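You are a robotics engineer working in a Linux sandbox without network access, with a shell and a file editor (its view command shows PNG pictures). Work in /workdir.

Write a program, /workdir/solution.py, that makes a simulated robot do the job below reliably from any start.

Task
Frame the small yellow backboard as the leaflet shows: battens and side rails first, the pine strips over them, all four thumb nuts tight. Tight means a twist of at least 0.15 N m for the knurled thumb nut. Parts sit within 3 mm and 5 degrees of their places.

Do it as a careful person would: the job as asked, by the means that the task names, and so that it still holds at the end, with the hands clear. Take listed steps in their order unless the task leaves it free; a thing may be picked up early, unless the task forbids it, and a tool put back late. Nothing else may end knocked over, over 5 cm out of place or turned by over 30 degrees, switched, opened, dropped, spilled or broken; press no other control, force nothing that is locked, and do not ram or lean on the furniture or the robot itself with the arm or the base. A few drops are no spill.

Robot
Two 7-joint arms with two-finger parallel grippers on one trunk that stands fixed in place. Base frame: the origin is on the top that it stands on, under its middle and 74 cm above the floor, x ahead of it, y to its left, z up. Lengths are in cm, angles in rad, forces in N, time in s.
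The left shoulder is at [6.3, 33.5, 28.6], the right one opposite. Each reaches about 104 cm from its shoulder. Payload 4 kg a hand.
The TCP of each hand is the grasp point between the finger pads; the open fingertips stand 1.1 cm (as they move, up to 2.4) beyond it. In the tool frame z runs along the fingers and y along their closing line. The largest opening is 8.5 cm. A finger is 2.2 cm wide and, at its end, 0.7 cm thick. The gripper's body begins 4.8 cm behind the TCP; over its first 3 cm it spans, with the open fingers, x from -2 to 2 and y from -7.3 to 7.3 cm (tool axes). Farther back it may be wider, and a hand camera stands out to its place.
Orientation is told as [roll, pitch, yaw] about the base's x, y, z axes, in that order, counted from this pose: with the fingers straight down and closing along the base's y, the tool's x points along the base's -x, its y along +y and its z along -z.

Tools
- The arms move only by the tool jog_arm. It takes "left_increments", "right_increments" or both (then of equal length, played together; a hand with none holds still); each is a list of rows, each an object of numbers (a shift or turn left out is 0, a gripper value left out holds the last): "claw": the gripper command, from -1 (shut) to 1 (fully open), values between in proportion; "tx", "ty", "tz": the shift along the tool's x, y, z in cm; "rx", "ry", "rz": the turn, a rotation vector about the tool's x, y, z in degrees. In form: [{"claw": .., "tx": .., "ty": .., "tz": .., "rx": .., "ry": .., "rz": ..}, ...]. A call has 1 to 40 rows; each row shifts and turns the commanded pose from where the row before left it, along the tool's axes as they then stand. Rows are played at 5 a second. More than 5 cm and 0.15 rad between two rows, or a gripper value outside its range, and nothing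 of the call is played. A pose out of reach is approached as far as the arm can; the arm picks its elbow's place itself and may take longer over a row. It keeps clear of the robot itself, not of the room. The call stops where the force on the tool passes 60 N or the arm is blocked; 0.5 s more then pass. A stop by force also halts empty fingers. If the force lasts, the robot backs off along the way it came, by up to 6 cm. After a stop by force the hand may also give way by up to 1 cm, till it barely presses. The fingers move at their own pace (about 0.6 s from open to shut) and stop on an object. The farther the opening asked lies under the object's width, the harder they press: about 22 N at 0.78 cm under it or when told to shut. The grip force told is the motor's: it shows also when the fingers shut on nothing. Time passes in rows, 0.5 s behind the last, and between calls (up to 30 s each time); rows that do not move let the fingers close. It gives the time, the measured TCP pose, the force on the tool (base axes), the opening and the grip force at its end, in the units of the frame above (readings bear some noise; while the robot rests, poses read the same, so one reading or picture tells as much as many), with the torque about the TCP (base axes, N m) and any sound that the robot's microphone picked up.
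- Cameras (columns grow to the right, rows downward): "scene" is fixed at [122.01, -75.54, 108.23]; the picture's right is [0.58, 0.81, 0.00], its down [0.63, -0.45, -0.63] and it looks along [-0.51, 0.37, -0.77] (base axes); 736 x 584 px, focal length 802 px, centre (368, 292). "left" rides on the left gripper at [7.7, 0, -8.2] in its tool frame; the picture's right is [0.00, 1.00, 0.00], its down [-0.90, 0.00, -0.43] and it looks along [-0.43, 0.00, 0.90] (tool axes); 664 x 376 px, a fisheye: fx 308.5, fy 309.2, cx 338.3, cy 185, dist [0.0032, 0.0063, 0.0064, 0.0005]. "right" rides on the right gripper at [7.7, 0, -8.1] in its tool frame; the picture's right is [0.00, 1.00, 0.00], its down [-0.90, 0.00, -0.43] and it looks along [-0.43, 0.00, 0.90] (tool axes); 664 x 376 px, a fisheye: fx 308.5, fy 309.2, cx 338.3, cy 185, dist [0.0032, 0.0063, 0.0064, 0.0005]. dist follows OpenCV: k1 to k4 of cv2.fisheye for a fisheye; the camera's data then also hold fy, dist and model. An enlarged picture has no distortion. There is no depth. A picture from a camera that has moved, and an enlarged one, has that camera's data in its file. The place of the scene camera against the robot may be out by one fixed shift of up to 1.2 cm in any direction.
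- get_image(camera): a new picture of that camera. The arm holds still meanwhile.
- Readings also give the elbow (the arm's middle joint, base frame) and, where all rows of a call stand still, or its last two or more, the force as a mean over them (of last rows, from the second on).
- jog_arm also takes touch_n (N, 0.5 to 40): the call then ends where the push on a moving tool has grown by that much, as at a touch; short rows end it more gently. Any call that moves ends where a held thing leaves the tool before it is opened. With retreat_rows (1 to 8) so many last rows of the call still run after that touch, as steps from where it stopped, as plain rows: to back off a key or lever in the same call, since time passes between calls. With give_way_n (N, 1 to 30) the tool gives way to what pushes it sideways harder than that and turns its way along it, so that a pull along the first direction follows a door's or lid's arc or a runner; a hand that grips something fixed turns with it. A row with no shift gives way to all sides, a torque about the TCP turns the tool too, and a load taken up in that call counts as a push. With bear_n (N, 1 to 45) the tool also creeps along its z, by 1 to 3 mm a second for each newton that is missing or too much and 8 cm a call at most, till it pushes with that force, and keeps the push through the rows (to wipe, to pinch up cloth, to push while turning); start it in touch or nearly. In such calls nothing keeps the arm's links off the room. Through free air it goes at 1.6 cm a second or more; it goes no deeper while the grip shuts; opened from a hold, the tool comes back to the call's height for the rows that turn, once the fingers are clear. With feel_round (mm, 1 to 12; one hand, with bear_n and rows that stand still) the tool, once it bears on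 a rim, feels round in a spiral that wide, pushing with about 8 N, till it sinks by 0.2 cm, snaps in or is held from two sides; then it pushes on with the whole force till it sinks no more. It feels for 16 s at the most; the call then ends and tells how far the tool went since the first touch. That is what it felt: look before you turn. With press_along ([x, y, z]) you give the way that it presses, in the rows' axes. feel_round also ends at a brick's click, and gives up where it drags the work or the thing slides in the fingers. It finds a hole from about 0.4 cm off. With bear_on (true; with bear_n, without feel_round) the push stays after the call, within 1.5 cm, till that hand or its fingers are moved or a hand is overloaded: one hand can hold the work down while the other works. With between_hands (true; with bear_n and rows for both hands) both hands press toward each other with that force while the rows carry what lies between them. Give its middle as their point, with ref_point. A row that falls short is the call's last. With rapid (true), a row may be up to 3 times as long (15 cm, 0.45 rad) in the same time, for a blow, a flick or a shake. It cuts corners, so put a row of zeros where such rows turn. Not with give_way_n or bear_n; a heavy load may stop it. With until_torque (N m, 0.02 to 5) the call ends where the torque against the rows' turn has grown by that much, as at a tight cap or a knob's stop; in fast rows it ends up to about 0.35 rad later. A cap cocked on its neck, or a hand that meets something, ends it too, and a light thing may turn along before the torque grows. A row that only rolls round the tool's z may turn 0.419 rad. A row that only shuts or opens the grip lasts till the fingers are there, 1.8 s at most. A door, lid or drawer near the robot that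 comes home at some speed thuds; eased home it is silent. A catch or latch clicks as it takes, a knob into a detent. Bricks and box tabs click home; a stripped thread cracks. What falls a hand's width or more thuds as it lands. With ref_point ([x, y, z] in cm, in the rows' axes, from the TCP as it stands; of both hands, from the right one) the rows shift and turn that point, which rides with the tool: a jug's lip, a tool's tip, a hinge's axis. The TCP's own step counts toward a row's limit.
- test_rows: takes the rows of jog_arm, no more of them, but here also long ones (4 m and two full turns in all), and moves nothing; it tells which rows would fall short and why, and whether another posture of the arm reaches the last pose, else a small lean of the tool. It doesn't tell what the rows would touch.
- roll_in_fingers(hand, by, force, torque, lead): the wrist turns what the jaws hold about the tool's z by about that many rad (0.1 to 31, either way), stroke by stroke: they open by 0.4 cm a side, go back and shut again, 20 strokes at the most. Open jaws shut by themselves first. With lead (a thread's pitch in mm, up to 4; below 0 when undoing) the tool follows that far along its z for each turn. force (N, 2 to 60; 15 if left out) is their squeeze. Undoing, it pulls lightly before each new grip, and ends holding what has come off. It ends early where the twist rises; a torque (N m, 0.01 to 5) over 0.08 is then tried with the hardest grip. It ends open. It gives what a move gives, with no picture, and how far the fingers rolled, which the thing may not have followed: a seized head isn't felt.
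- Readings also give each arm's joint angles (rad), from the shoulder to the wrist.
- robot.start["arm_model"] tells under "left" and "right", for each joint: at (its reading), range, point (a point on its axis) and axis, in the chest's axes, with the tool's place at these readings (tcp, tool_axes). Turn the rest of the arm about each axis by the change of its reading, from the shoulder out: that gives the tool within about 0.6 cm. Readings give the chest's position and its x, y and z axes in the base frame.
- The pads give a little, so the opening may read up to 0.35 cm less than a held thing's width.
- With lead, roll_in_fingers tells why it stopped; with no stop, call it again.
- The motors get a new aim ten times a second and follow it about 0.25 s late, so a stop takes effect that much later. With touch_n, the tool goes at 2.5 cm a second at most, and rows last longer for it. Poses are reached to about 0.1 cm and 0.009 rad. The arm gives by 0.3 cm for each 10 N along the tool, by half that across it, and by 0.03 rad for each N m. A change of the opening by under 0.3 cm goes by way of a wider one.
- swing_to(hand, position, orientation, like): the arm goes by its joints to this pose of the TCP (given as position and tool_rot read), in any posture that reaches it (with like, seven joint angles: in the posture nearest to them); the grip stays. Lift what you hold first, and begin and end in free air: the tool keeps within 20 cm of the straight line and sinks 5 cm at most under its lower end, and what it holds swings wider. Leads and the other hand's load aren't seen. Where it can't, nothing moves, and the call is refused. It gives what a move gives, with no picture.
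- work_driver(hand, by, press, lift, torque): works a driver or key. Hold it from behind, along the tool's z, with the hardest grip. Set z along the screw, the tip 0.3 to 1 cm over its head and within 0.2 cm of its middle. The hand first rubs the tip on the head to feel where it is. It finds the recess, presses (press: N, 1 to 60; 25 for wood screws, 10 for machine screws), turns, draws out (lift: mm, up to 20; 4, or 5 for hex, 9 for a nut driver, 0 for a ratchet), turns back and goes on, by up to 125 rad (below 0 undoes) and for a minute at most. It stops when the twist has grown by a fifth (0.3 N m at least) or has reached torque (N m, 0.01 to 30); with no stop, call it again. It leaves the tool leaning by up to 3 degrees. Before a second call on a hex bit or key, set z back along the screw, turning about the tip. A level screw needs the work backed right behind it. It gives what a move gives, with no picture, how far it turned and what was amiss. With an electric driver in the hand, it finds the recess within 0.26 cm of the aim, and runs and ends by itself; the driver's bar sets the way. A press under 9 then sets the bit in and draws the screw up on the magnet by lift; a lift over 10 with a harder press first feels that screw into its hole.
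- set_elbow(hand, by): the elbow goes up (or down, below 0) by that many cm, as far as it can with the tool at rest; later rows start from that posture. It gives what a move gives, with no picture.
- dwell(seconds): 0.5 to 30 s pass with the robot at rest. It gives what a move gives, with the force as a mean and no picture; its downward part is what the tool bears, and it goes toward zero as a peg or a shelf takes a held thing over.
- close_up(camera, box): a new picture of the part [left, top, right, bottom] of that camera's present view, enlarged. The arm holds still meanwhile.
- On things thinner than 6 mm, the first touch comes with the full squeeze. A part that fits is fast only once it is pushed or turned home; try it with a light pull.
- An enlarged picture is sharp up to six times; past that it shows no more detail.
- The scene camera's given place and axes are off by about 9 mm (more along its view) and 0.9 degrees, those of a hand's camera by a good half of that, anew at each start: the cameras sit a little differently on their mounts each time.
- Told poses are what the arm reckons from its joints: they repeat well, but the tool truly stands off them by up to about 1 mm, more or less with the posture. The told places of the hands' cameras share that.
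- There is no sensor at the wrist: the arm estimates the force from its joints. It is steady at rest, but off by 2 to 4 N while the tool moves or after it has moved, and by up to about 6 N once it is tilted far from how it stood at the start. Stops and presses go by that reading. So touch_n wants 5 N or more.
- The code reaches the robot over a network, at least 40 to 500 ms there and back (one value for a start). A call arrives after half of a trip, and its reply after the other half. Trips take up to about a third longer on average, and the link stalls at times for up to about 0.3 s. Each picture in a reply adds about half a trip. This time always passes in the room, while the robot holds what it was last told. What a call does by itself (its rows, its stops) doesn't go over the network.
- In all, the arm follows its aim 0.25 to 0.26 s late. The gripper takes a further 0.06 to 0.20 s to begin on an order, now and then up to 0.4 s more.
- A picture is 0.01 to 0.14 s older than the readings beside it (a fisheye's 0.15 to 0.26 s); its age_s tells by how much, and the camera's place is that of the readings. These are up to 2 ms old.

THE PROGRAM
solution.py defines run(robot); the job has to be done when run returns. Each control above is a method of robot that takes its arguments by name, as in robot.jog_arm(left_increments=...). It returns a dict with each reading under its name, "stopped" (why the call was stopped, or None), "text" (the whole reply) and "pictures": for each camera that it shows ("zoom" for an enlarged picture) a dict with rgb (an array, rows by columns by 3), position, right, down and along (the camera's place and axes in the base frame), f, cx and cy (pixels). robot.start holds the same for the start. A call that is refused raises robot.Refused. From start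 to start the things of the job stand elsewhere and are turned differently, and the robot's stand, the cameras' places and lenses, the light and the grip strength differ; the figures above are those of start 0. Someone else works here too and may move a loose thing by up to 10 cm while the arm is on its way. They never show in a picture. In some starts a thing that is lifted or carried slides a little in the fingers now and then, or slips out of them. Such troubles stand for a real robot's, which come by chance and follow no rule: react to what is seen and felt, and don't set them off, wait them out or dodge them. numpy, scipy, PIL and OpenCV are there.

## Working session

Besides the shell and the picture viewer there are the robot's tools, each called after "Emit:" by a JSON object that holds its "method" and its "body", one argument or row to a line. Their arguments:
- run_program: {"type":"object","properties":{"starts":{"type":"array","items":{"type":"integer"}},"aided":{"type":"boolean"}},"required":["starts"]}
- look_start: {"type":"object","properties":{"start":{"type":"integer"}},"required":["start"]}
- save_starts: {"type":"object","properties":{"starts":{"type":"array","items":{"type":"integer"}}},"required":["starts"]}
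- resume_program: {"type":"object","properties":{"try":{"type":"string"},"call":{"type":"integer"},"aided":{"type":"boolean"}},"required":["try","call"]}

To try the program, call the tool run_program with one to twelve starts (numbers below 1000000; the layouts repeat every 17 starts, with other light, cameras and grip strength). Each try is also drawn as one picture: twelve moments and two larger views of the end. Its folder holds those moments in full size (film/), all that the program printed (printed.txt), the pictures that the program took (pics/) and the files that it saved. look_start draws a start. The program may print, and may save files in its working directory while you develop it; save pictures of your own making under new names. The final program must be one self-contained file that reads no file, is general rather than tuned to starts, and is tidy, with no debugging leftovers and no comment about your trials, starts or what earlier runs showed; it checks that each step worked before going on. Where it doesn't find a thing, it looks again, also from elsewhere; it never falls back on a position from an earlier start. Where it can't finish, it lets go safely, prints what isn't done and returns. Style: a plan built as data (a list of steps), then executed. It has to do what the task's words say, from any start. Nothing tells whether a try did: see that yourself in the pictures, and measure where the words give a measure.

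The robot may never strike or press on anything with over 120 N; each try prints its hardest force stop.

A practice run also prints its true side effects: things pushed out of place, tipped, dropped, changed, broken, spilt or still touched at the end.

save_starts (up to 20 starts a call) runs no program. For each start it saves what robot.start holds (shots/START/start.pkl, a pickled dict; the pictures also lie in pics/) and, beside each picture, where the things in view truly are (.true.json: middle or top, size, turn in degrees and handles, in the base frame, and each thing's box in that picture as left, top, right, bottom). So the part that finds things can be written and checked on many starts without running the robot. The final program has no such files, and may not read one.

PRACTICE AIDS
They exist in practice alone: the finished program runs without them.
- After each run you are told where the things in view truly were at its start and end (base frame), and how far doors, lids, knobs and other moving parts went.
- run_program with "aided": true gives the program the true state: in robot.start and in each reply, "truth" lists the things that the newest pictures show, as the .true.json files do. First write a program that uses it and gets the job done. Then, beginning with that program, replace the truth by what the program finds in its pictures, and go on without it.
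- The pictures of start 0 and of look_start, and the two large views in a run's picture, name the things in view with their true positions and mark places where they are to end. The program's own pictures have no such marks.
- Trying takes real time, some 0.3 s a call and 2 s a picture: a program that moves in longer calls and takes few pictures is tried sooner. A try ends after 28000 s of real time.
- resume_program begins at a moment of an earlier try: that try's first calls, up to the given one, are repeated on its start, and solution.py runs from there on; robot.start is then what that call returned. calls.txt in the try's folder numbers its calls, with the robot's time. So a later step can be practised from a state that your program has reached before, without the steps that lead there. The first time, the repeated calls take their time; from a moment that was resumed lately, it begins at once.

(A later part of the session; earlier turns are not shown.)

```bash
cd /workdir; sed -n 1,125p runs/011_start47/out.txt | cut -c1-230
```

```text
   #1 jog_8  [43.3,-39.65,38.] yaw0.0 l-0.0 r0.0 d55 F[-1.,0.,-1.] Mz-0.11 o8.51 q[0.9,0.4,1.6,1.5,-0.4,1.6,-2.5] t2/2 
   #2 jog_  [43.3,-39.68,37.96] yaw359.9 l-0.0 r0.0 d55 F[0.,-1.,-1.] Mz-0.04 o8.51 q[0.9,0.4,1.6,1.5,-0.4,1.6,-2.5] t4/4 
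   #3 swin {'position': [52, -26, 30], 'orientation': [0, 0, 1.5707963267948966], 'like': [0.15, 0.45, 0, 1.4, 0, 1.3, -1.7]} [52.01,-26.03,30.07] yaw90.1 l-0.2 r0.0 d57 F[0.,-2.,-1.] Mz-0.23 o8.51 q[0.1,0.4,0.,1.4,0.,1.4,-1.7] t9
   #4 jog_2  [51.99,-20.22,29.71] yaw90.1 l0.3 r0.1 d58 F[1.,-3.,-1.] Mz-0.26 o8.51 q[0.3,0.4,0.,1.4,0.,1.4,-1.8] t10/10 
   #5 jog_1  [51.99,-20.28,29.75] yaw90.0 l0.1 r0.1 d58 F[0.,-3.,-1.] Mz-0.22 o8.51 q[0.3,0.4,0.,1.4,0.,1.4,-1.8] t11/11 
   #6 PIC 0
   #7 jog_14  [26.25,-19.95,36.69] yaw179.9 l-0.0 r-0.1 d46 F[-1.,-2.,-2.] Mz-0.26 o8.51 q[0.3,-0.2,-0.2,1.8,0.,1.5,-0.5] t16/17 
   #8 jog_1  [26.29,-19.95,36.68] yaw179.8 l-0.1 r-0.1 d46 F[0.,-2.,-1.] Mz-0.27 o8.51 q[0.3,-0.2,-0.2,1.8,0.,1.5,-0.5] t16/19 
   #9 PIC 1
   #10 jog_14  [21.94,-15.73,33.81] yaw270.2 l-0.5 r0.4 d43 F[-1.,-2.,0.] Mz-0.08 o8.51 q[0.6,-0.2,-0.2,1.9,0.,1.4,0.8] t21/24 
   #11 jog_1  [21.94,-15.74,33.82] yaw270.1 l-0.4 r0.4 d43 F[-1.,-2.,-1.] Mz-0.10 o8.51 q[0.6,-0.2,-0.2,1.9,0.,1.4,0.8] t22/26 
   #12 PIC 2
   #13 jog_10  [52.,-14.63,27.66] yaw270.2 l0.1 r-0.2 d58 F[-2.,-1.,-1.] Mz-0.17 o8.51 q[0.3,0.5,-0.1,1.3,0.,1.3,1.2] t25/31 
   #14 jog_1  [51.96,-14.59,27.69] yaw270.3 l0.1 r-0.1 d58 F[-1.,-2.,-2.] Mz-0.16 o8.51 q[0.3,0.5,-0.1,1.3,0.,1.3,1.2] t26/32 
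   #15 PIC 3
   #16 jog_14  [51.81,-21.07,33.65] yaw179.5 l10.0 r-0.4 d55 F[-2.,-1.,-2.] Mz-0.29 o8.51 q[0.5,0.3,0.2,1.5,0.,1.2,-0.2] t30/38 
   #17 jog_1  [51.82,-21.05,33.62] yaw179.6 l9.9 r-0.3 d55 F[-2.,-1.,-2.] Mz-0.26 o8.51 q[0.5,0.3,0.2,1.5,0.,1.2,-0.2] t31/39 
   #18 PIC 4
   #19 jog_9  [81.07,-19.67,32.6] yaw189.9 l22.0 r0.1 d72 F[-2.,-3.,-1.] Mz-0.20 o8.51 q[0.2,1.,0.2,0.3,-0.2,1.5,0.] t35/45 
   #20 jog_1  [81.06,-19.63,32.52] yaw189.9 l22.0 r0.1 d72 F[-1.,-3.,-1.] Mz-0.14 o8.51 q[0.2,1.,0.2,0.4,-0.2,1.5,0.] t36/46 
   #21 PIC 5
   #22 jog_10  [77.76,-27.36,29.38] yaw130.3 l25.0 r-0.1 d71 F[-1.,-2.,0.] Mz-0.30 o8.51 q[0.4,0.9,0.5,0.5,0.,1.5,-1.] t40/52 
   #23 jog_1  [77.77,-27.38,29.4] yaw130.3 l25.0 r0.0 d71 F[-2.,-2.,-1.] Mz-0.25 o8.51 q[0.4,0.9,0.5,0.5,0.,1.5,-1.] t41/52 
   #24 PIC 6
 search long strip[87.42,-17.07,1.45] h90.0 T0 s0.88; short strip[21.91,-17.04,1.51] h90.1 T0 s0.99; batten[32.92,-17.05,1.81] h90.1 T0 s0.92; short strip[81.24,-8.98,1.5] h78.1 T6 s0.92; side rail[27.41,-17.04,1.82] h90.1 T0 s0.8
SURVEY mount[-0.336,0.229,-0.687,-0.009,0.006,-0.006] backboard[51.96,-12.57,1.77] h-0.1 T0 s0.00 work board[51.86,-17.06,0.89] h0.1 T0 s0.73
  long strip[87.43,-17.06,1.44] h89.9 T0 s0.88
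  short strip[21.92,-17.04,1.51] h90.0 T0 s0.99
  batten[32.92,-17.05,1.8] h90.0 T0 s0.92
  short strip[81.24,-8.98,1.5] h78.1 T6 s0.92
  side rail[27.42,-17.05,1.82] h89.9 T0 s0.86
  long strip[7.48,-17.76,1.31] h175.0 T3 s0.88
  side rail[74.75,-10.19,1.81] h92.6 T0 s0.88
  batten[70.36,-35.27,0.94] h178.0 T0 s0.86
  nut[68.42,-29.56,1.56] h-4.6 T0 s0.89
  nut[44.43,-32.18,1.48] h2.4 T0 s0.88
  nut[73.52,-21.07,1.54] h86.7 T0 s0.89
  nut[22.11,-29.85,1.5] h-2.9 T0 s0.95
=== STEP 0 Step(kind='batten', x=0.0, y=8.8, z=0.9, turn=0) after call 24
 grasp batten[32.92,-17.05,1.8] h90.0 T0 s0.92 -> c0.1 [32.93,-17.05,3.55] yaw90.0 l0.0 r0.1 d32 o4.2 direct=True
   #26 jog_15  [32.95,-16.89,16.49] yaw90.0 l-0.0 r0.1 d37 F[-1.,-2.,1.] Mz-0.17 o8.51 q[1.,0.2,0.6,2.2,-0.2,0.8,-1.9] t65/108 
   #27 jog_1  [32.99,-16.91,16.48] yaw90.1 l-0.0 r0.2 d37 F[-1.,-1.,1.] Mz-0.16 o8.51 q[1.,0.2,0.6,2.1,-0.2,0.8,-1.9] t66/109 
   #28 PIC 7
 recheck batten[33.01,-17.04,1.8] h89.9 T0 s0.98; side rail[27.49,-17.04,1.79] h89.9 T0 s0.94
 search  missing []
 grasp batten[33.01,-17.04,1.8] h89.9 T0 s0.98 -> c0.0 [33.01,-17.05,3.55] yaw89.9 l-0.0 r-0.0 d32 o4.2 direct=True
   #30 jog_4  [33.02,-17.11,6.52] yaw89.6 l0.1 r0.0 d33 F[-1.,-1.,-1.] Mz-0.06 o4.17 q[0.8,0.5,0.4,2.3,-0.4,0.5,-1.7] t68/112 
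   #31 jog_7 {'touch_n': 9.0} [33.05,-17.05,3.56] yaw90.0 l0.1 r-0.1 d32 F[-1.,-2.,1.] Mz-0.18 o4.17 q[0.8,0.6,0.3,2.3,-0.5,0.3,-1.6] t70/114 
   #32 jog_2  [33.05,-17.05,3.55] yaw90.0 l-0.0 r-0.2 d32 F[0.,-1.,0.] Mz-0.15 o2.41 q[0.8,0.6,0.3,2.3,-0.5,0.3,-1.6] t72/117 
   #33 jog_7  [33.,-17.09,4.79] yaw90.0 l-0.0 r-0.2 d32 F[-2.,-2.,-3.] Mz-0.14 o2.41 q[0.8,0.5,0.4,2.3,-0.5,0.4,-1.6] t74/121 
   #34 jog_4  [33.08,-17.02,6.57] yaw90.1 l0.1 r-0.2 d33 F[0.,-1.,-1.] Mz-0.19 o2.41 q[0.8,0.5,0.4,2.3,-0.4,0.5,-1.7] t76/123 
   #35 jog_17  [51.89,-7.42,9.5] yaw179.8 l0.2 r-0.1 d54 F[-1.,-2.,-2.] Mz-0.13 o2.41 q[0.6,0.7,0.1,1.5,-0.1,0.9,-0.4] t80/127 
   #36 jog_1  [51.9,-7.42,9.54] yaw179.7 l0.3 r-0.1 d54 F[-2.,-2.,-2.] Mz-0.13 o2.41 q[0.6,0.7,0.1,1.5,-0.1,0.9,-0.4] t81/129 
   #37 PIC 8
 held before [-0.01,0.04,1.76]
 held [-0.08,-0.01,1.76] rot[-0.16,-0.57,-0.07] s0.83
 line_up [52.09,-3.78,4.46] yaw179.8 l0.5 r-0.1 d55 vs board [52.03,-3.78,4.42] yaw179.9 l0.6 r-0.1 d55
   #38 jog_7  [52.08,-3.77,8.99] yaw180.2 l0.3 r-0.1 d56 F[-2.,-2.,0.] Mz-0.10 o2.41 q[0.6,0.8,0.1,1.4,-0.1,0.9,-0.5] t84/133 
   #39 jog_2  [52.08,-3.79,8.95] yaw179.7 l0.3 r-0.1 d56 F[-2.,-2.,0.] Mz-0.10 o2.41 q[0.6,0.8,0.1,1.4,-0.1,0.9,-0.5] t85/135 
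   #40 jog_8 {'bear_n': 14.0} [52.12,-3.73,4.94] yaw179.7 l-0.1 r-0.1 d55 F[0.,-2.,0.] Mz-0.15 o2.41 q[0.6,0.8,0.1,1.5,-0.1,0.8,-0.5] t87/140 
   #41 jog_8 {'bear_n': 20.0, 'feel_round': 3.0} [52.53,-3.91,4.17] yaw179.0 l0.7 r-0.1 d55 F[-2.,1.,5.] Mz-0.14 o2.41 q[0.6,0.8,0.1,1.5,-0.1,0.8,-0.5] t105/193 the right tool went since the first touch: [0.43, -0.15, -0.23]
   #42 jog_2  [52.52,-3.91,4.16] yaw179.0 l0.6 r0.0 d55 F[0.,0.,-2.] Mz-0.17 o3.81 q[0.6,0.8,0.1,1.5,-0.1,0.8,-0.5] t107/196 
   #43 jog_4  [52.33,-4.11,7.83] yaw180.0 l0.6 r-0.0 d55 F[-1.,-2.,0.] Mz-0.21 o3.81 q[0.6,0.8,0.1,1.5,-0.1,0.9,-0.5] t108/198 
   #44 jog_7  [53.37,-12.61,26.55] yaw180.0 l0.2 r-0.2 d59 F[0.,-4.,0.] Mz-0.09 o8.51 q[0.5,0.5,0.1,1.3,-0.1,1.3,-0.4] t111/199 
   #45 jog_1  [53.37,-12.59,26.51] yaw180.1 l0.1 r-0.2 d59 F[0.,-3.,0.] Mz-0.07 o8.51 q[0.5,0.5,0.1,1.3,-0.1,1.3,-0.4] t112/201 
   #46 PIC 9
 overlook backboard[52.36,-12.69,1.78] h-0.2 T0 s0.69
 VERIFIED batten[52.44,-3.91,2.66] h-0.4 T1 s0.88 err[0.052,-0.019,-0.01,-0.011,0.004,-0.004]
=== STEP 1 Step(kind='batten', x=0.0, y=-8.8, z=0.9, turn=0) after call 46
 grasp batten[70.36,-35.27,0.94] h178.0 T0 s0.86 -> c3.3 [70.34,-35.68,2.86] yaw178.0 l0.1 r-10.0 d65 o4.2 direct=False
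   #48 jog_10  [70.13,-37.68,15.68] yaw177.8 l-0.3 r-10.0 d67 F[-1.,-1.,-1.] Mz-0.04 o8.51 q[-0.1,0.9,0.,0.8,-0.2,1.4,0.2] t116/205 
   #49 jog_1  [70.13,-37.64,15.71] yaw177.8 l-0.2 r-9.8 d67 F[0.,-2.,-2.] Mz-0.02 o8.51 q[-0.1,0.9,0.1,0.8,-0.2,1.4,0.2] t116/206 
   #50 PIC 10
 recheck batten[70.41,-35.25,0.9] h177.9 T0 s0.96; nut[68.5,-29.54,1.5] h-5.1 T0 s0.96
 search  missing []
 grasp batten[70.41,-35.25,0.9] h177.9 T0 s0.96 -> c4.0 [70.4,-35.66,2.97] yaw177.9 l-0.0 r-10.0 d65 o4.2 direct=False
   #52 jog_4  [70.39,-36.21,5.88] yaw177.8 l0.3 r-10.2 d65 F[0.,-1.,1.] Mz-0.04 o4.17 q[-0.1,1.,0.,1.,-0.2,1.1,0.2] t119/209 
   #53 jog_7 {'touch_n': 9.0} [70.41,-35.65,2.97] yaw178.1 l-0.1 r-10.0 d65 F[0.,-2.,-1.] Mz-0.02 o4.17 q[-0.1,1.1,0.,1.,-0.2,1.1,0.2] t121/210 
   #54 jog_2  [70.41,-35.63,3.07] yaw178.1 l-0.1 r-10.0 d65 F[0.,-2.,1.] Mz-0.10 o2.52 q[-0.1,1.1,0.,1.,-0.2,1.1,0.2] t123/212 
   #55 jog_7  [70.43,-35.68,4.17] yaw178.1 l-0.1 r-9.9 d65 F[-2.,-2.,-3.] Mz-0.19 o2.49 q[-0.1,1.1,0.,1.,-0.2,1.1,0.2] t125/214 
   #56 jog_4  [70.41,-35.65,6.01] yaw178.1 l-0.1 r-9.9 d65 F[-2.,-2.,-1.] Mz-0.28 o2.49 q[-0.1,1.,0.,1.,-0.2,1.2,0.2] t127/217 
   #58 jog_12  [50.85,-26.1,6.39] yaw180.0 l-0.3 r0.0 d46 F[1.,-2.,-2.] Mz-0.24 o2.49 q[0.2,0.7,0.1,1.8,-0.1,0.7,0.] t130/221 
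   #59 jog_8 {'touch_n': 6.0} [50.95,-26.09,4.02] yaw179.9 l0.1 r0.0 d46 F[-1.,-1.,1.] Mz-0.11 o2.41 q[0.2,0.7,0.1,1.8,-0.1,0.6,0.] t133/226 stopped in row 8 (right hand): the force on the tool changed by as much as was asked; the
   #60 jog_2  [50.96,-26.,4.] yaw179.9 l-0.0 r0.0 d46 F[-1.,-2.,0.] Mz-0.18 o3.84 q[0.2,0.7,0.1,1.8,-0.1,0.6,0.] t134/229 
   #61 jog_8  [50.9,-26.05,9.03] yaw179.9 l-0.0 r0.0 d47 F[-1.,0.,-1.] Mz-0.05 o3.84 q[0.2,0.6,0.1,1.8,-0.1,0.7,0.] t137/231 
 set down batten[50.95,-26.13,1.8] h179.8 T0 s1.00
 grasp batten[50.95,-26.13,1.8] h179.8 T0 s1.00 -> c0.0 [50.95,-26.13,3.55] yaw179.8 l-0.0 r0.0 d46 o4.2 direct=True
   #63 jog_2  [51.01,-26.05,16.58] yaw180.0 l0.2 r0.0 d49 F[-2.,-1.,-2.] Mz-0.25 o8.48 q[0.3,0.5,0.2,1.7,-0.1,1.,-0.1] t139/233 
   #64 jog_1  [51.,-26.05,16.56] yaw180.0 l0.2 r0.0 d49 F[-2.,-1.,-1.] Mz-0.24 o8.48 q[0.3,0.5,0.2,1.7,-0.1,1.,-0.1] t140/234 
   #65 PIC 11
 recheck batten[50.93,-26.03,1.79] h-179.9 T0 s0.99
 search  missing []
 grasp batten[50.93,-26.03,1.79] h-179.9 T0 s0.99 -> c0.0 [50.93,-26.03,3.54] yaw180.1 l-0.0 r-0.0 d46 o4.2 direct=True
   #67 jog_4  [50.85,-26.09,6.53] yaw180.0 l-0.2 r0.0 d46 F[-1.,-2.,0.] Mz-0.12 o4.20 q[0.2,0.7,0.1,1.8,-0.1,0.7,0.] t142/237 
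   #68 jog_7 {'touch_n': 9.0} [50.93,-26.05,3.53] yaw180.0 l-0.2 r0.0 d46 F[1.,-1.,0.] Mz-0.09 o4.20 q[0.2,0.7,0.1,1.8,-0.1,0.6,0.] t145/239 
   #69 jog_2  [50.94,-26.05,3.55] yaw180.0 l-0.1 r0.0 d46 F[1.,-2.,0.] Mz-0.11 o2.41 q[0.2,0.7,0.1,1.8,-0.1,0.6,0.] t146/242 
   #70 jog_7  [50.97,-26.08,4.69] yaw180.0 l-0.2 r0.0 d46 F[1.,-2.,-2.] Mz-0.22 o2.41 q[0.2,0.7,0.1,1.8,-0.1,0.6,0.] t149/245 
   #71 jog_4  [51.,-26.03,6.58] yaw180.0 l-0.1 r-0.0 d46 F[-2.,-2.,-3.] Mz-0.23 o2.41 q[0.2,0.7,0.1,1.8,-0.1,0.7,0.] t150/248 
   #72 jog_9  [52.31,-17.88,9.53] yaw180.0 l-0.2 r-0.0 d50 F[-2.,-1.,-2.] Mz-0.06 o2.41 q[0.4,0.7,0.1,1.7,-0.1,0.8,-0.2] t153/252 
   #73 jog_1  [52.31,-17.89,9.58] yaw180.0 l-0.1 r0.0 d50 F[-1.,-1.,-2.] Mz-0.06 o2.41 q[0.4,0.7,0.1,1.7,-0.1,0.8,-0.2] t154/253 
   #74 PIC 12
 held before [0.01,-0.02,1.74]
 held [0.,-0.02,1.78] rot[0.07,-0.3,-0.1] s0.81
 line_up [52.35,-21.5,4.44] yaw179.7 l0.2 r0.2 d48 vs board [52.32,-21.51,4.48] yaw179.7 l0.3 r0.2 d48
   #75 jog_7  [52.31,-21.52,8.94] yaw179.5 l0.3 r0.1 d49 F[-2.,-1.,-2.] Mz-0.12 o2.41 q[0.3,0.6,0.1,1.7,-0.1,0.8,-0.2] t156/258 
   #76 jog_2  [52.28,-21.53,8.91] yaw179.5 l0.3 r0.1 d49 F[-1.,0.,-2.] Mz-0.12 o2.41 q[0.3,0.6,0.1,1.7,-0.1,0.8,-0.2] t158/261 
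   #77 jog_2  [52.42,-21.46,8.95] yaw180.0 l0.2 r0.5 d49 F[0.,-3.,-2.] Mz-0.14 o2.41 q[0.3,0.7,0.1,1.7,-0.1,0.8,-0.2] t159/262 
   #78 jog_2  [52.33,-21.53,8.95] yaw179.6 l0.4 r0.1 d49 F[-1.,-1.,-1.] Mz-0.09 o2.41 q[0.3,0.6,0.1,1.7,-0.1,0.8,-0.2] t160/264 
   #79 jog_8 {'bear_n': 14.0} [52.39,-21.51,4.61] yaw179.5 l-0.0 r0.0 d48 F[0.,-1.,0.] Mz0.02 o2.41 q[0.3,0.7,0.1,1.7,-0.1,0.7,-0.1] t162/268 
   #80 jog_2  [52.38,-21.51,4.63] yaw179.5 l-0.0 r0.1 d48 F[-1.,-1.,-1.] Mz-0.05 o3.81 q[0.3,0.7,0.1,1.7,-0.1,0.7,-0.1] t164/270 
   #81 jog_4  [52.37,-21.49,8.62] yaw179.5 l0.1 r0.0 d49 F[-2.,0.,-2.] Mz-0.29 o3.81 q[0.3,0.7,0.1,1.7,-0.1,0.8,-0.2] t166/271 
   #82 jog_7  [53.54,-12.73,26.61] yaw179.5 l0.2 r0.0 d59 F[0.,-3.,-2.] Mz-0.13 o8.51 q[0.5,0.5,0.1,1.3,-0.1,1.3,-0.4] t168/275 
   #83 jog_1  [53.56,-12.76,26.53] yaw179.5 l0.1 r0.0 d59 F[0.,-3.,-1.] Mz-0.11 o8.51 q[0.5,0.5,0.1,1.3,-0.1,1.3,-0.4] t169/276 
   #84 PIC 13
 overlook backboard[52.36,-12.68,1.77] h-0.3 T0 s0.77
 VERIFIED batten[52.35,-21.51,2.66] h-0.4 T0 s0.92 err[0.033,-0.035,-0.026,0.005,0.004,-0.002]
=== STEP 2 Step(kind='side rail', x=-12.8, y=0.0, z=0.9, turn=90) after call 84
 grasp side rail[27.49,-17.04,1.79] h89.9 T0 s0.94 -> c0.2 [27.49,-17.04,3.54] yaw269.9 l-0.0 r0.0 d27 o4.2 direct=True
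   #86 jog_14  [27.43,-17.13,16.58] yaw270.1 l-0.0 r0.1 d33 F[-1.,-1.,-1.] Mz-0.28 o8.51 q[0.4,0.1,-0.2,2.3,0.,0.8,0.9] t174/281 
   #87 jog_1  [27.46,-17.12,16.6] yaw269.9 l-0.0 r0.0 d33 F[0.,-1.,0.] Mz-0.26 o8.51 q[0.4,0.1,-0.2,2.3,0.,0.8,0.9] t174/282 
   #88 PIC 14
 recheck short strip[21.97,-17.05,1.51] h89.9 T0 s0.99; side rail[27.49,-17.08,1.77] h89.9 T0 s0.88
 search  missing []
 grasp side rail[27.49,-17.08,1.77] h89.9 T0 s0.88 -> c0.0 [27.49,-17.08,3.52] yaw269.9 l0.0 r0.0 d27 o4.2 direct=True
   #90 jog_4  [27.49,-17.09,6.55] yaw269.9 l-0.1 r-0.2 d28 F[-1.,-1.,-1.] Mz-0.08 o4.17 q[0.5,0.4,-0.2,2.4,0.2,0.3,0.7] t177/285 
```

View /workdir/runs/011_start47/film.png

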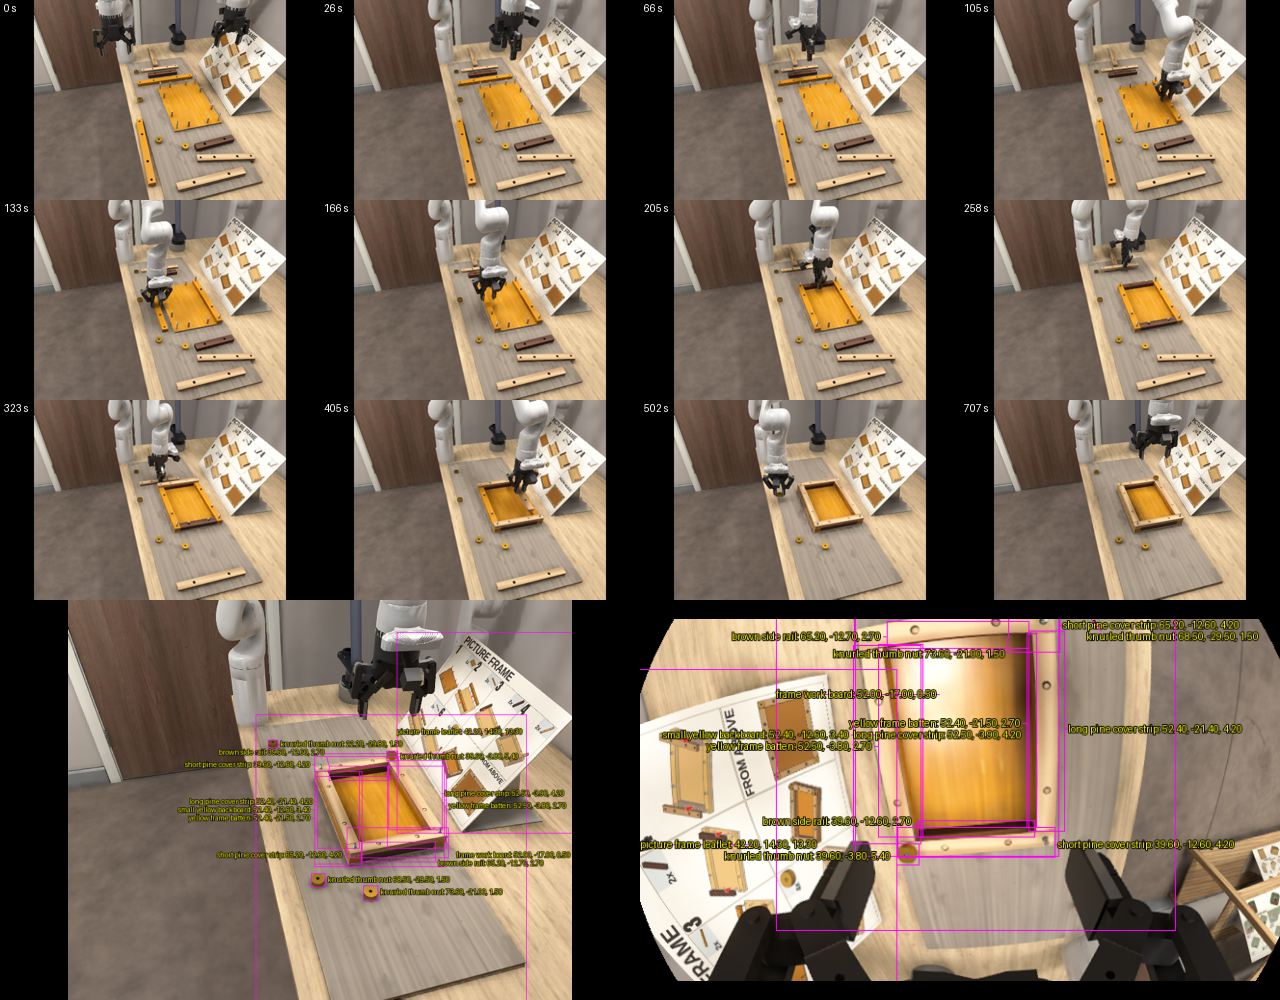

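```bash
cd /workdir; cat > dev/lg.sh <<'EOF'
#!/bin/bash
# compact log: dev/lg.sh run [from] [to]
sed -n "${2:-1},${3:-9999}p" runs/$1/out.txt | grep -v -E "PIC|jog_1  |search  missing \[\]|held before" | sed -E 's/ q\[[^]]*\]//; s/ Mz[-0-9.]+//; s/stopped in row ([0-9]+) \(right hand\): the force on the tool changed.*/TOUCH\1/; s/^   //; s/\/[0-9]+ / /' | cut -c1-${W:-200}
EOF
chmod +x dev/lg.sh; for s in 47 35 40 36; do echo == $s; dev/lg.sh 011_start$s | grep -E "bear_n|VERIF|!!|STEP|RECOVER" | sed -E 's/Step\(kind=//; s/, x=.*after/ after/' | cut -c1-170; done
```

```text
== 47
=== STEP 0 'batten' after call 24
#40 jog_8 {'bear_n': 14.0} [52.12,-3.73,4.94] yaw179.7 l-0.1 r-0.1 d55 F[0.,-2.,0.] o2.41 t87 
#41 jog_8 {'bear_n': 20.0, 'feel_round': 3.0} [52.53,-3.91,4.17] yaw179.0 l0.7 r-0.1 d55 F[-2.,1.,5.] o2.41 t105 the right tool went since the first touch: [0.43, -0.15, 
 VERIFIED batten[52.44,-3.91,2.66] h-0.4 T1 s0.88 err[0.052,-0.019,-0.01,-0.011,0.004,-0.004]
=== STEP 1 'batten' after call 46
#79 jog_8 {'bear_n': 14.0} [52.39,-21.51,4.61] yaw179.5 l-0.0 r0.0 d48 F[0.,-1.,0.] o2.41 t162 
 VERIFIED batten[52.35,-21.51,2.66] h-0.4 T0 s0.92 err[0.033,-0.035,-0.026,0.005,0.004,-0.002]
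=== STEP 2 'side rail' after call 84
#104 jog_8 {'bear_n': 14.0} [39.64,-12.52,4.41] yaw90.0 l0.4 r-0.1 d40 F[-4.,-3.,17.] o2.41 t203 
 VERIFIED side rail[39.6,-12.63,2.74] h89.2 T2 s0.90 err[0.005,-0.015,0.012,0.007,-0.035,-0.009]
=== STEP 3 'side rail' after call 109
#126 jog_8 {'bear_n': 14.0} [65.27,-13.19,4.62] yaw89.8 l-9.5 r-0.2 d61 F[-6.,-3.,14.] o2.41 t237 
 VERIFIED side rail[65.29,-12.8,2.66] h90.4 T2 s0.88 err[-0.014,-0.058,-0.019,-0.006,-0.03,0.012]
=== STEP 4 'short strip' after call 131
#151 jog_8 {'bear_n': 14.0} [39.7,-10.1,6.39] yaw89.9 l10.5 r0.3 d45 F[-3.,-3.,10.] o2.41 t275 
 VERIFIED short strip[39.63,-12.64,4.2] h89.8 T0 s0.92 err[0.02,0.003,-0.072,0.004,-0.004,0.001]
=== STEP 5 'short strip' after call 156
#191 jog_8 {'bear_n': 14.0} [65.25,-12.68,6.2] yaw89.4 l0.7 r0.1 d63 F[-5.,-3.,14.] o2.41 t345 
 VERIFIED short strip[65.29,-12.73,4.1] h89.5 T0 s0.89 err[0.061,0.001,-0.069,-0.003,-0.001,-0.004]
=== STEP 6 'long strip' after call 196
#233 jog_8 {'bear_n': 14.0} [52.5,-3.87,6.19] yaw179.8 l-0.1 r0.0 d56 F[-3.,-3.,12.] o2.41 t413 
 VERIFIED long strip[52.47,-3.85,4.16] h0.0 T1 s0.99 err[-0.007,0.02,-0.048,-0.013,0.012,0.006]
=== STEP 7 'long strip' after call 238
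#269 jog_8 {'bear_n': 14.0} [52.45,-21.48,6.86] yaw179.7 l0.1 r0.3 d49 F[-5.,-4.,12.] o2.41 t476 
#270 jog_8 {'bear_n': 20.0, 'feel_round': 3.0} [52.54,-21.37,6.2] yaw179.7 l-1.6 r0.4 d50 F[1.,-1.,0.] o2.41 t481 the right tool went since the first touch: [0.1, 0.09, -
 VERIFIED long strip[52.39,-21.45,4.06] h-0.3 T0 s0.98 err[-0.01,0.019,-0.158,0.004,0.004,0.]
=== STEP 8 'nut' after call 275
#295 jog_5 {'bear_n': 5.0} [39.74,-3.79,8.08] yaw172.4 l-0.7 r0.3 d46 F[-2.,-3.,6.] o2.44 t518 
 VERIFIED nut[39.72,-3.9,5.59] h-0.2 T0 s0.90 err[0.091,-0.076,0.188,0.,-0.009,0.]
== 35
=== STEP 0 'batten' after call 24
 !! pick the batten does not sit squarely in the fingers
 !! carry_out the batten does not sit squarely in the fingers
RECOVER
=== STEP 0 'batten' after call 56
#76 jog_8 {'bear_n': 14.0} [51.92,-3.67,5.05] yaw180.1 l0.3 r0.2 d55 F[1.,0.,-1.] o2.40 t150 
#77 jog_8 {'bear_n': 20.0, 'feel_round': 3.0} [51.89,-3.96,4.19] yaw179.9 l0.9 r0.2 d54 F[4.,-2.,9.] o2.40 t167 the right tool went since the first touch: [-0.09, -0.3, -
 VERIFIED batten[51.85,-3.93,2.59] h0.6 T0 s0.89 err[-0.012,0.022,-0.049,0.006,0.004,-0.005]
=== STEP 1 'batten' after call 82
#102 jog_8 {'bear_n': 14.0} [52.21,-21.61,4.77] yaw181.0 l0.1 r-0.0 d48 F[0.,1.,0.] o2.40 t201 
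#103 jog_8 {'bear_n': 20.0, 'feel_round': 3.0} [51.99,-21.53,4.19] yaw179.9 l0.5 r0.2 d48 F[0.,-3.,10.] o2.40 t219 the right tool went since the first touch: [-0.29, 0.05
 VERIFIED batten[51.93,-21.56,2.59] h-0.1 T0 s0.93 err[-0.051,-0.024,-0.05,-0.002,0.002,0.002]
=== STEP 2 'side rail' after call 108
#123 jog_8 {'bear_n': 14.0} [39.21,-13.2,4.6] yaw89.6 l-9.7 r-0.2 d37 F[-4.,-1.,16.] o2.40 t251 
 VERIFIED side rail[39.23,-12.77,2.82] h89.3 T1 s0.88 err[-0.049,-0.028,0.113,0.004,-0.024,-0.01]
=== STEP 3 'side rail' after call 128
#145 jog_8 {'bear_n': 14.0} [64.89,-12.84,5.61] yaw89.5 l0.4 r0.5 d63 F[-6.,0.,14.] o2.40 t282 
#146 jog_8 {'bear_n': 20.0, 'feel_round': 3.0} [64.25,-12.84,4.29] yaw90.2 l-3.4 r-0.4 d61 F[-2.,-1.,1.] o2.40 t291 the right tool went since the first touch: [-0.65, -0.
 VERIFIED side rail[64.28,-12.69,2.66] h90.9 T2 s0.89 err[-0.015,-0.024,-0.014,-0.005,-0.032,0.013]
=== STEP 4 'short strip' after call 151
#171 jog_8 {'bear_n': 14.0} [38.68,-12.3,6.4] yaw89.9 l10.1 r-0.2 d43 F[-2.,-1.,13.] o2.40 t327 
 VERIFIED short strip[38.67,-12.78,4.09] h90.1 T0 s0.92 err[-0.001,0.024,-0.107,0.006,-0.005,-0.001]
=== STEP 5 'short strip' after call 176
#206 jog_8 {'bear_n': 14.0} [64.31,-12.76,6.42] yaw90.0 l-0.0 r0.0 d62 F[-4.,-2.,11.] o2.40 t375 
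 VERIFIED short strip[64.3,-12.66,4.13] h90.1 T0 s0.89 err[0.017,-0.016,-0.038,-0.003,-0.001,-0.001]
=== STEP 6 'long strip' after call 211
#226 jog_8 {'bear_n': 14.0} [53.94,-3.91,6.5] yaw180.1 l-10.5 r-0.1 d62 F[-3.,-2.,14.] o2.40 t408 
 VERIFIED long strip[51.46,-3.92,4.13] h0.3 T1 s0.99 err[-0.008,0.005,-0.045,-0.009,0.009,0.002]
=== STEP 7 'long strip' after call 231
#262 jog_8 {'bear_n': 14.0} [51.53,-21.47,6.18] yaw180.2 l-0.3 r0.0 d48 F[-5.,0.,12.] o2.40 t459 
 VERIFIED long strip[51.48,-21.49,4.11] h0.4 T0 s0.99 err[-0.049,0.002,-0.068,0.004,-0.009,0.004]
=== STEP 8 'nut' after call 267
#284 jog_5 {'bear_n': 5.0} [38.75,-3.98,8.21] yaw173.4 l-1.1 r-0.6 d45 F[0.,0.,0.] o2.32 t490 
 !! verify the nut does not sit in its place
 !! carry_out the nut does not sit in its place
RECOVER
=== STEP 8 'nut' after call 314
#334 jog_5 {'bear_n': 5.0} [38.67,-3.65,8.66] yaw170.3 l-0.7 r-1.4 d45 F[-2.,-1.,6.] o2.44 t746 
#335 jog_5 {'bear_n': 8.0, 'feel_round': 3.0} [38.95,-3.61,8.57] yaw171.8 l-0.8 r-1.9 d45 F[-3.,4.,8.] o2.32 t763 the right tool went since the first touch: [0.3, 0.05, -
#346 jog_5 {'bear_n': 5.0} [38.73,-3.63,8.57] yaw170.8 l-1.4 r-0.4 d46 F[0.,-1.,5.] o2.32 t775 
#347 jog_5 {'bear_n': 8.0, 'feel_round': 3.0} [38.56,-3.3,8.56] yaw170.7 l-1.5 r-0.2 d46 F[-5.,-2.,10.] o2.32 t792 the right tool went since the first touch: [-0.17, 0.34
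#357 jog_5 {'bear_n': 5.0} [38.7,-3.56,8.55] yaw170.4 l-1.7 r-0.3 d46 F[-1.,0.,4.] o2.32 t803 
#358 jog_5 {'bear_n': 8.0, 'feel_round': 3.0} [38.49,-3.2,8.53] yaw170.7 l-1.5 r0.0 d46 F[-3.,-4.,10.] o2.32 t820 the right tool went since the first touch: [-0.2, 0.35, 
 !! carry_out the nut does not go onto its stud
RECOVER
=== STEP 8 'nut' after call 385
#403 jog_5 {'bear_n': 5.0} [38.71,-3.19,8.58] yaw171.7 l-0.5 r0.6 d46 F[-2.,-1.,5.] o2.32 t885 
#404 jog_5 {'bear_n': 8.0, 'feel_round': 3.0} [38.58,-2.85,8.55] yaw171.2 l-0.7 r0.6 d46 F[-4.,-1.,8.] o2.32 t902 the right tool went since the first touch: [-0.14, 0.36,
#413 jog_5 {'bear_n': 5.0} [38.72,-3.24,8.59] yaw172.1 l-1.1 r0.6 d46 F[-2.,-1.,5.] o2.32 t912 
#414 jog_5 {'bear_n': 8.0, 'feel_round': 3.0} [38.54,-2.89,8.56] yaw172.2 l-1.2 r0.8 d46 F[-5.,-3.,8.] o2.32 t928 the right tool went since the first touch: [-0.19, 0.34,
#420 jog_5 {'bear_n': 5.0} [38.8,-3.16,8.58] yaw171.8 l-1.2 r0.7 d46 F[-1.,-1.,4.] o2.32 t935 
#421 jog_5 {'bear_n': 8.0, 'feel_round': 3.0} [38.57,-2.77,8.56] yaw171.7 l-1.4 r0.5 d46 F[-4.,-2.,6.] o2.32 t952 the right tool went since the first touch: [-0.22, 0.39,
 !! carry_out the nut does not go onto its stud
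== 40
=== STEP 0 'batten' after call 24
#44 jog_8 {'bear_n': 14.0} [52.08,-3.69,4.75] yaw179.8 l0.2 r-0.4 d55 F[-1.,1.,4.] o2.39 t82 
 VERIFIED batten[52.12,-3.6,2.69] h-0.3 T2 s0.89 err[0.064,0.04,0.016,0.028,0.001,-0.005]
=== STEP 1 'batten' after call 49
#64 jog_8 {'bear_n': 14.0} [52.04,-21.28,4.48] yaw180.1 l0.2 r0.2 d48 F[1.,0.,1.] o2.39 t112 
 VERIFIED batten[52.07,-21.27,2.68] h0.1 T1 s0.93 err[0.013,-0.022,0.028,-0.014,-0.002,0.003]
=== STEP 2 'side rail' after call 69
#84 jog_8 {'bear_n': 14.0} [39.25,-12.39,4.71] yaw89.7 l-1.2 r0.1 d39 F[-4.,-1.,17.] o2.39 t144 
 VERIFIED side rail[39.33,-12.4,2.84] h89.6 T1 s0.91 err[0.043,-0.031,0.129,0.021,-0.002,-0.005]
=== STEP 3 'side rail' after call 89
#106 jog_8 {'bear_n': 14.0} [64.83,-12.31,7.48] yaw89.7 l-1.3 r0.1 d63 F[-3.,0.,14.] o2.39 t177 
#107 jog_8 {'bear_n': 20.0, 'feel_round': 3.0} [64.84,-12.88,5.65] yaw89.8 l-5.0 r-0.6 d62 F[-2.,1.,1.] o2.39 t182 the right tool went since the first touch: [-0.01, -0.5
 !! overlook the part slipped out of the fingers
 !! line_up the part slipped out of the fingers
 !! carry_out the part slipped out of the fingers
RECOVER
=== STEP 3 'side rail' after call 134
#149 jog_8 {'bear_n': 14.0} [59.28,-13.6,7.68] yaw86.6 l-0.4 r-0.9 d57 F[-4.,0.,13.] o2.39 t261 
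#150 jog_8 {'bear_n': 20.0, 'feel_round': 3.0} [59.27,-13.82,4.77] yaw86.9 l-1.8 r-1.2 d56 F[-2.,1.,1.] o2.39 t266 the right tool went since the first touch: [-0.02, -0.2
 VERIFIED side rail[59.32,-13.82,2.86] h86.6 T1 s0.88 err[0.069,-0.04,0.088,-0.018,0.011,0.]
=== STEP 4 'short strip' after call 155
#174 jog_8 {'bear_n': 14.0} [33.86,-9.96,6.64] yaw86.7 l11.4 r-0.4 d41 F[-4.,3.,5.] o2.39 t299 
 VERIFIED short strip[33.78,-12.44,4.18] h86.7 T0 s0.91 err[-0.03,-0.036,-0.042,0.01,0.,-0.001]
=== STEP 5 'short strip' after call 179
#209 jog_8 {'bear_n': 14.0} [59.3,-13.83,6.25] yaw86.6 l-0.4 r-0.3 d57 F[-3.,0.,13.] o2.39 t349 
 VERIFIED short strip[59.35,-13.91,4.22] h86.7 T0 s0.95 err[-0.02,-0.005,-0.076,-0.004,0.001,0.]
=== STEP 6 'long strip' after call 214
#232 jog_8 {'bear_n': 14.0} [47.58,-4.39,6.42] yaw176.9 l-9.6 r-0.2 d55 F[-5.,-2.,14.] o2.39 t389 
 VERIFIED long strip[47.15,-4.43,4.45] h-3.3 T1 s0.96 err[0.06,-0.045,0.194,-0.011,-0.003,0.001]
=== STEP 7 'long strip' after call 237
 !! pick the fingers missed the long strip
 !! carry_out the fingers missed the long strip
RECOVER
=== STEP 7 'long strip' after call 268
 !! pick the fingers missed the long strip
 !! carry_out the fingers missed the long strip
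RECOVER
=== STEP 7 'long strip' after call 298
 !! pick the fingers missed the long strip
 !! carry_out the fingers missed the long strip
== 36
=== STEP 0 'batten' after call 24
#39 jog_8 {'bear_n': 14.0} [52.,-3.71,4.58] yaw180.0 l-0.4 r0.1 d55 F[0.,1.,0.] o2.42 t84 
 VERIFIED batten[51.95,-3.76,2.69] h0.0 T2 s0.93 err[-0.009,-0.005,0.03,0.033,0.001,0.001]
=== STEP 1 'batten' after call 44
#64 jog_8 {'bear_n': 14.0} [51.47,-21.36,5.19] yaw180.1 l9.6 r0.2 d43 F[0.,0.,1.] o2.42 t118 
#65 jog_8 {'bear_n': 20.0, 'feel_round': 3.0} [51.27,-21.17,4.4] yaw178.9 l9.2 r0.3 d43 F[-1.,-5.,8.] o2.42 t136 the right tool went since the first touch: [-0.2, 0.21, -
 VERIFIED batten[51.76,-21.21,2.71] h-0.7 T1 s0.93 err[-0.062,0.017,0.054,-0.014,-0.001,-0.003]
=== STEP 2 'side rail' after call 70
#85 jog_8 {'bear_n': 14.0} [39.11,-12.16,4.4] yaw89.3 l-0.1 r-0.1 d40 F[-3.,-1.,18.] o2.42 t168 
 VERIFIED side rail[39.1,-12.23,2.64] h89.3 T1 s0.86 err[0.042,0.007,0.007,0.023,-0.004,0.]
=== STEP 3 'side rail' after call 90
#105 jog_8 {'bear_n': 14.0} [64.74,-12.55,5.68] yaw89.7 l-0.9 r-0.3 d62 F[-4.,-2.,14.] o2.42 t195 
#106 jog_8 {'bear_n': 20.0, 'feel_round': 3.0} [64.62,-12.43,4.45] yaw89.0 l3.9 r-1.6 d62 F[0.,0.,2.] o2.42 t198 the right tool went since the first touch: [-0.14, 0.1, -
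 VERIFIED side rail[64.72,-12.51,2.69] h89.1 T1 s0.88 err[0.056,-0.045,0.04,-0.018,0.004,-0.004]
=== STEP 4 'short strip' after call 111
 !! pick the fingers missed the short strip
 !! carry_out the fingers missed the short strip
RECOVER
=== STEP 4 'short strip' after call 141
#161 jog_8 {'bear_n': 14.0} [39.12,-12.61,6.41] yaw89.2 l-10.3 r0.3 d37 F[-2.,-1.,14.] o2.42 t284 
 VERIFIED short strip[39.1,-12.24,4.17] h89.1 T1 s0.90 err[0.008,-0.038,0.023,0.009,-0.006,-0.003]
=== STEP 5 'short strip' after call 166
#201 jog_8 {'bear_n': 14.0} [64.67,-12.51,6.31] yaw89.1 l0.3 r-0.5 d63 F[-4.,-1.,15.] o2.42 t336 
 VERIFIED short strip[64.74,-12.54,4.15] h89.1 T0 s0.87 err[0.031,-0.008,-0.021,-0.005,0.,-0.003]
=== STEP 6 'long strip' after call 206
 !! pick there is no way to take the long strip
 !! carry_out there is no way to take the long strip
RECOVER
 !! survey the arm fell short
 !! recover the arm fell short
RECOVER
=== STEP 6 'long strip' after call 254
 !! pick the fingers missed the long strip
 !! carry_out the fingers missed the long strip
```

```bash
cd /workdir; grep -n "STEP" runs/011_start40/out.txt | cut -c1-30 | tr '\n' ' '; echo; awk '/STEP 3/{f=1} /STEP 4/{f=0} f' runs/011_start40/out.txt > /tmp/a.txt; mkdir -p runs/tmp; cp /tmp/a.txt runs/tmp/out.txt; dev/lg.sh tmp | grep -v -E "^  [a-z]+.*\] h" | awk 'NR<32 || NR>44'; grep PIC /tmp/a.txt | tr '\n' ' '
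```

```text
39:=== STEP 0 Step(kind='batte 72:=== STEP 1 Step(kind='batte 100:=== STEP 2 Step(kind='side 128:=== STEP 3 Step(kind='side 196:=== STEP 3 Step(kind='side 225:=== STEP 4 Step(kind='shor 257:=== STEP 5 Step(kind='shor 302:=== STEP 6 Step(kind='long 333:=== STEP 7 Step(kind='long 377:=== STEP 7 Step(kind='long 420:=== STEP 7 Step(kind='long 
=== STEP 3 Step(kind='side rail', x=12.8, y=0.0, z=0.9, turn=90) after call 89
 grasp side rail[76.69,-24.55,1.87] h81.9 T0 s0.74 -> c0.0 [76.68,-24.55,3.62] yaw81.9 l-0.1 r-0.1 d71 o4.2 direct=True
#91 jog_9  [75.44,-24.79,16.58] yaw82.2 l-0.1 r0.0 d72 F[0.,1.,2.] o8.51 t154 
 recheck short strip[82.09,-16.94,1.48] h90.0 T0 s0.93; side rail[76.68,-24.56,1.77] h81.9 T0 s0.84
 grasp side rail[76.68,-24.56,1.77] h81.9 T0 s0.84 -> c0.0 [76.68,-24.56,3.52] yaw81.9 l0.0 r-0.0 d71 o4.2 direct=True
#95 jog_4  [76.72,-24.56,6.51] yaw81.7 l-0.1 r-0.1 d72 F[1.,0.,1.] o4.24 t157 
#96 jog_7 {'touch_n': 9.0} [76.73,-24.49,3.52] yaw81.7 l-0.1 r-0.2 d71 F[-1.,1.,0.] o4.24 t159 
#97 jog_2  [76.72,-24.53,3.52] yaw81.7 l0.4 r0.0 d72 F[-1.,2.,0.] o2.39 t161 
#98 jog_7  [76.77,-24.5,4.72] yaw81.7 l0.4 r0.0 d72 F[-2.,1.,-1.] o2.39 t163 
#99 jog_4  [76.7,-24.54,6.49] yaw81.7 l0.4 r0.0 d72 F[0.,2.,0.] o2.39 t164 
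#100 jog_14  [61.32,-12.43,9.7] yaw89.7 l-0.6 r0.1 d60 F[-1.,2.,0.] o2.39 t168 
 held [0.22,-0.05,1.55] rot[-0.14,1.55,-0.18] s0.68
 line_up [64.8,-12.31,4.27] yaw89.8 l-1.6 r-0.1 d62 vs board [64.85,-12.3,4.26] yaw89.8 l-1.6 r-0.1 d62
#103 jog_10  [64.89,-12.31,7.63] yaw90.2 l-1.3 r-0.4 d63 F[0.,1.,2.] o2.39 t172 
#104 jog_2  [64.87,-12.37,7.67] yaw89.8 l-1.7 r-0.4 d63 F[-1.,1.,4.] o2.39 t173 
#105 jog_2  [64.78,-12.32,7.61] yaw89.8 l-1.1 r0.1 d63 F[0.,1.,4.] o2.39 t174 
#106 jog_8 {'bear_n': 14.0} [64.83,-12.31,7.48] yaw89.7 l-1.3 r0.1 d63 F[-3.,0.,14.] o2.39 t177 
#107 jog_8 {'bear_n': 20.0, 'feel_round': 3.0} [64.84,-12.88,5.65] yaw89.8 l-5.0 r-0.6 d62 F[-2.,1.,1.] o2.39 t182 the right tool went since the first touch: [-0.01, -0.56, -1.83] | stopped in row 8 (
#108 jog_7  [64.79,-12.87,7.99] yaw89.9 l-5.0 r-0.8 d62 F[-2.,1.,-4.] o2.39 t184 
#109 jog_2  [61.27,-12.29,9.54] yaw89.5 l-1.8 r-0.3 d60 F[-1.,0.,-6.] o2.39 t186 
 held [0.02,-0.02,1.85] rot[-0.03,-2.1,0.22] s0.91
#112 jog_10  [53.49,-13.65,24.37] yaw89.5 l-0.3 r0.0 d58 F[-1.,0.,0.] o0.00 t189 stopped in row 10 (right hand): the held thing left the tool; the commanded pose is now the measured one
 !! overlook the part slipped out of the fingers
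 !! line_up the part slipped out of the fingers
 !! carry_out the part slipped out of the fingers
RECOVER
#113 jog_6  [53.51,-13.65,29.3] yaw89.5 l-0.3 r0.1 d60 F[-2.,1.,0.] o0.00 t191 
#114 jog_4  [54.02,-23.59,26.8] yaw75.0 l-0.4 r-0.1 d57 F[-1.,0.,-1.] o8.51 t193 
#117 jog_14  [26.56,-20.92,33.85] yaw165.1 l-0.0 r-0.1 d43 F[-1.,2.,1.] o8.51 t197 
#120 jog_14  [19.97,-18.4,30.76] yaw255.0 l-0.2 r0.1 d39 F[0.,2.,0.] o8.51 t202 
#123 jog_10  [49.98,-17.45,24.66] yaw255.1 l-0.0 r-0.3 d54 F[-2.,0.,0.] o8.51 t206 
#143 jog_7  [59.27,-13.74,6.01] yaw87.1 l1.0 r-1.1 d57 F[0.,1.,-1.] o2.39 t252 
#144 jog_4  [59.25,-13.75,7.81] yaw87.1 l1.1 r-1.1 d57 F[-1.,0.,0.] o2.39 t254 
#145 jog_2  [55.65,-13.6,9.7] yaw87.1 l-0.3 r-0.3 d54 F[0.,1.,-1.] o2.39 t255 
 held [0.17,-0.03,1.89] rot[-0.27,0.13,0.1] s0.81
 line_up [59.21,-13.68,4.64] yaw86.9 l-0.2 r-0.4 d57 vs board [59.17,-13.63,4.63] yaw86.9 l-0.3 r-0.4 d57
#148 jog_8  [59.21,-13.67,7.9] yaw86.6 l-0.4 r-0.7 d57 F[-1.,-1.,-1.] o2.39 t258 
#149 jog_8 {'bear_n': 14.0} [59.28,-13.6,7.68] yaw86.6 l-0.4 r-0.9 d57 F[-4.,0.,13.] o2.39 t261 
#150 jog_8 {'bear_n': 20.0, 'feel_round': 3.0} [59.27,-13.82,4.77] yaw86.9 l-1.8 r-1.2 d56 F[-2.,1.,1.] o2.39 t266 the right tool went since the first touch: [-0.02, -0.22, -2.95] | stopped in row 8 (
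#151 jog_2  [59.27,-13.82,4.76] yaw86.9 l-1.8 r-1.2 d56 F[-2.,1.,0.] o3.80 t267 
#152 jog_4  [59.32,-13.77,8.75] yaw86.9 l-1.8 r-1.2 d57 F[-1.,1.,1.] o3.80 t269 
#153 jog_7  [46.28,-14.46,26.59] yaw86.9 l-0.1 r0.0 d53 F[-1.,1.,0.] o8.51 t271 
 overlook backboard[46.5,-13.14,1.83] h-3.3 T0 s0.68
 VERIFIED side rail[59.32,-13.82,2.86] h86.6 T1 s0.88 err[0.069,-0.04,0.088,-0.018,0.011,0.]
   #93 PIC 16    #102 PIC 17    #111 PIC 18    #116 PIC 19    #119 PIC 20    #122 PIC 21    #125 PIC 22    #128 PIC 23    #131 PIC 24    #134 PIC 25    #138 PIC 26    #147 PIC 27    #155 PIC 28 
```

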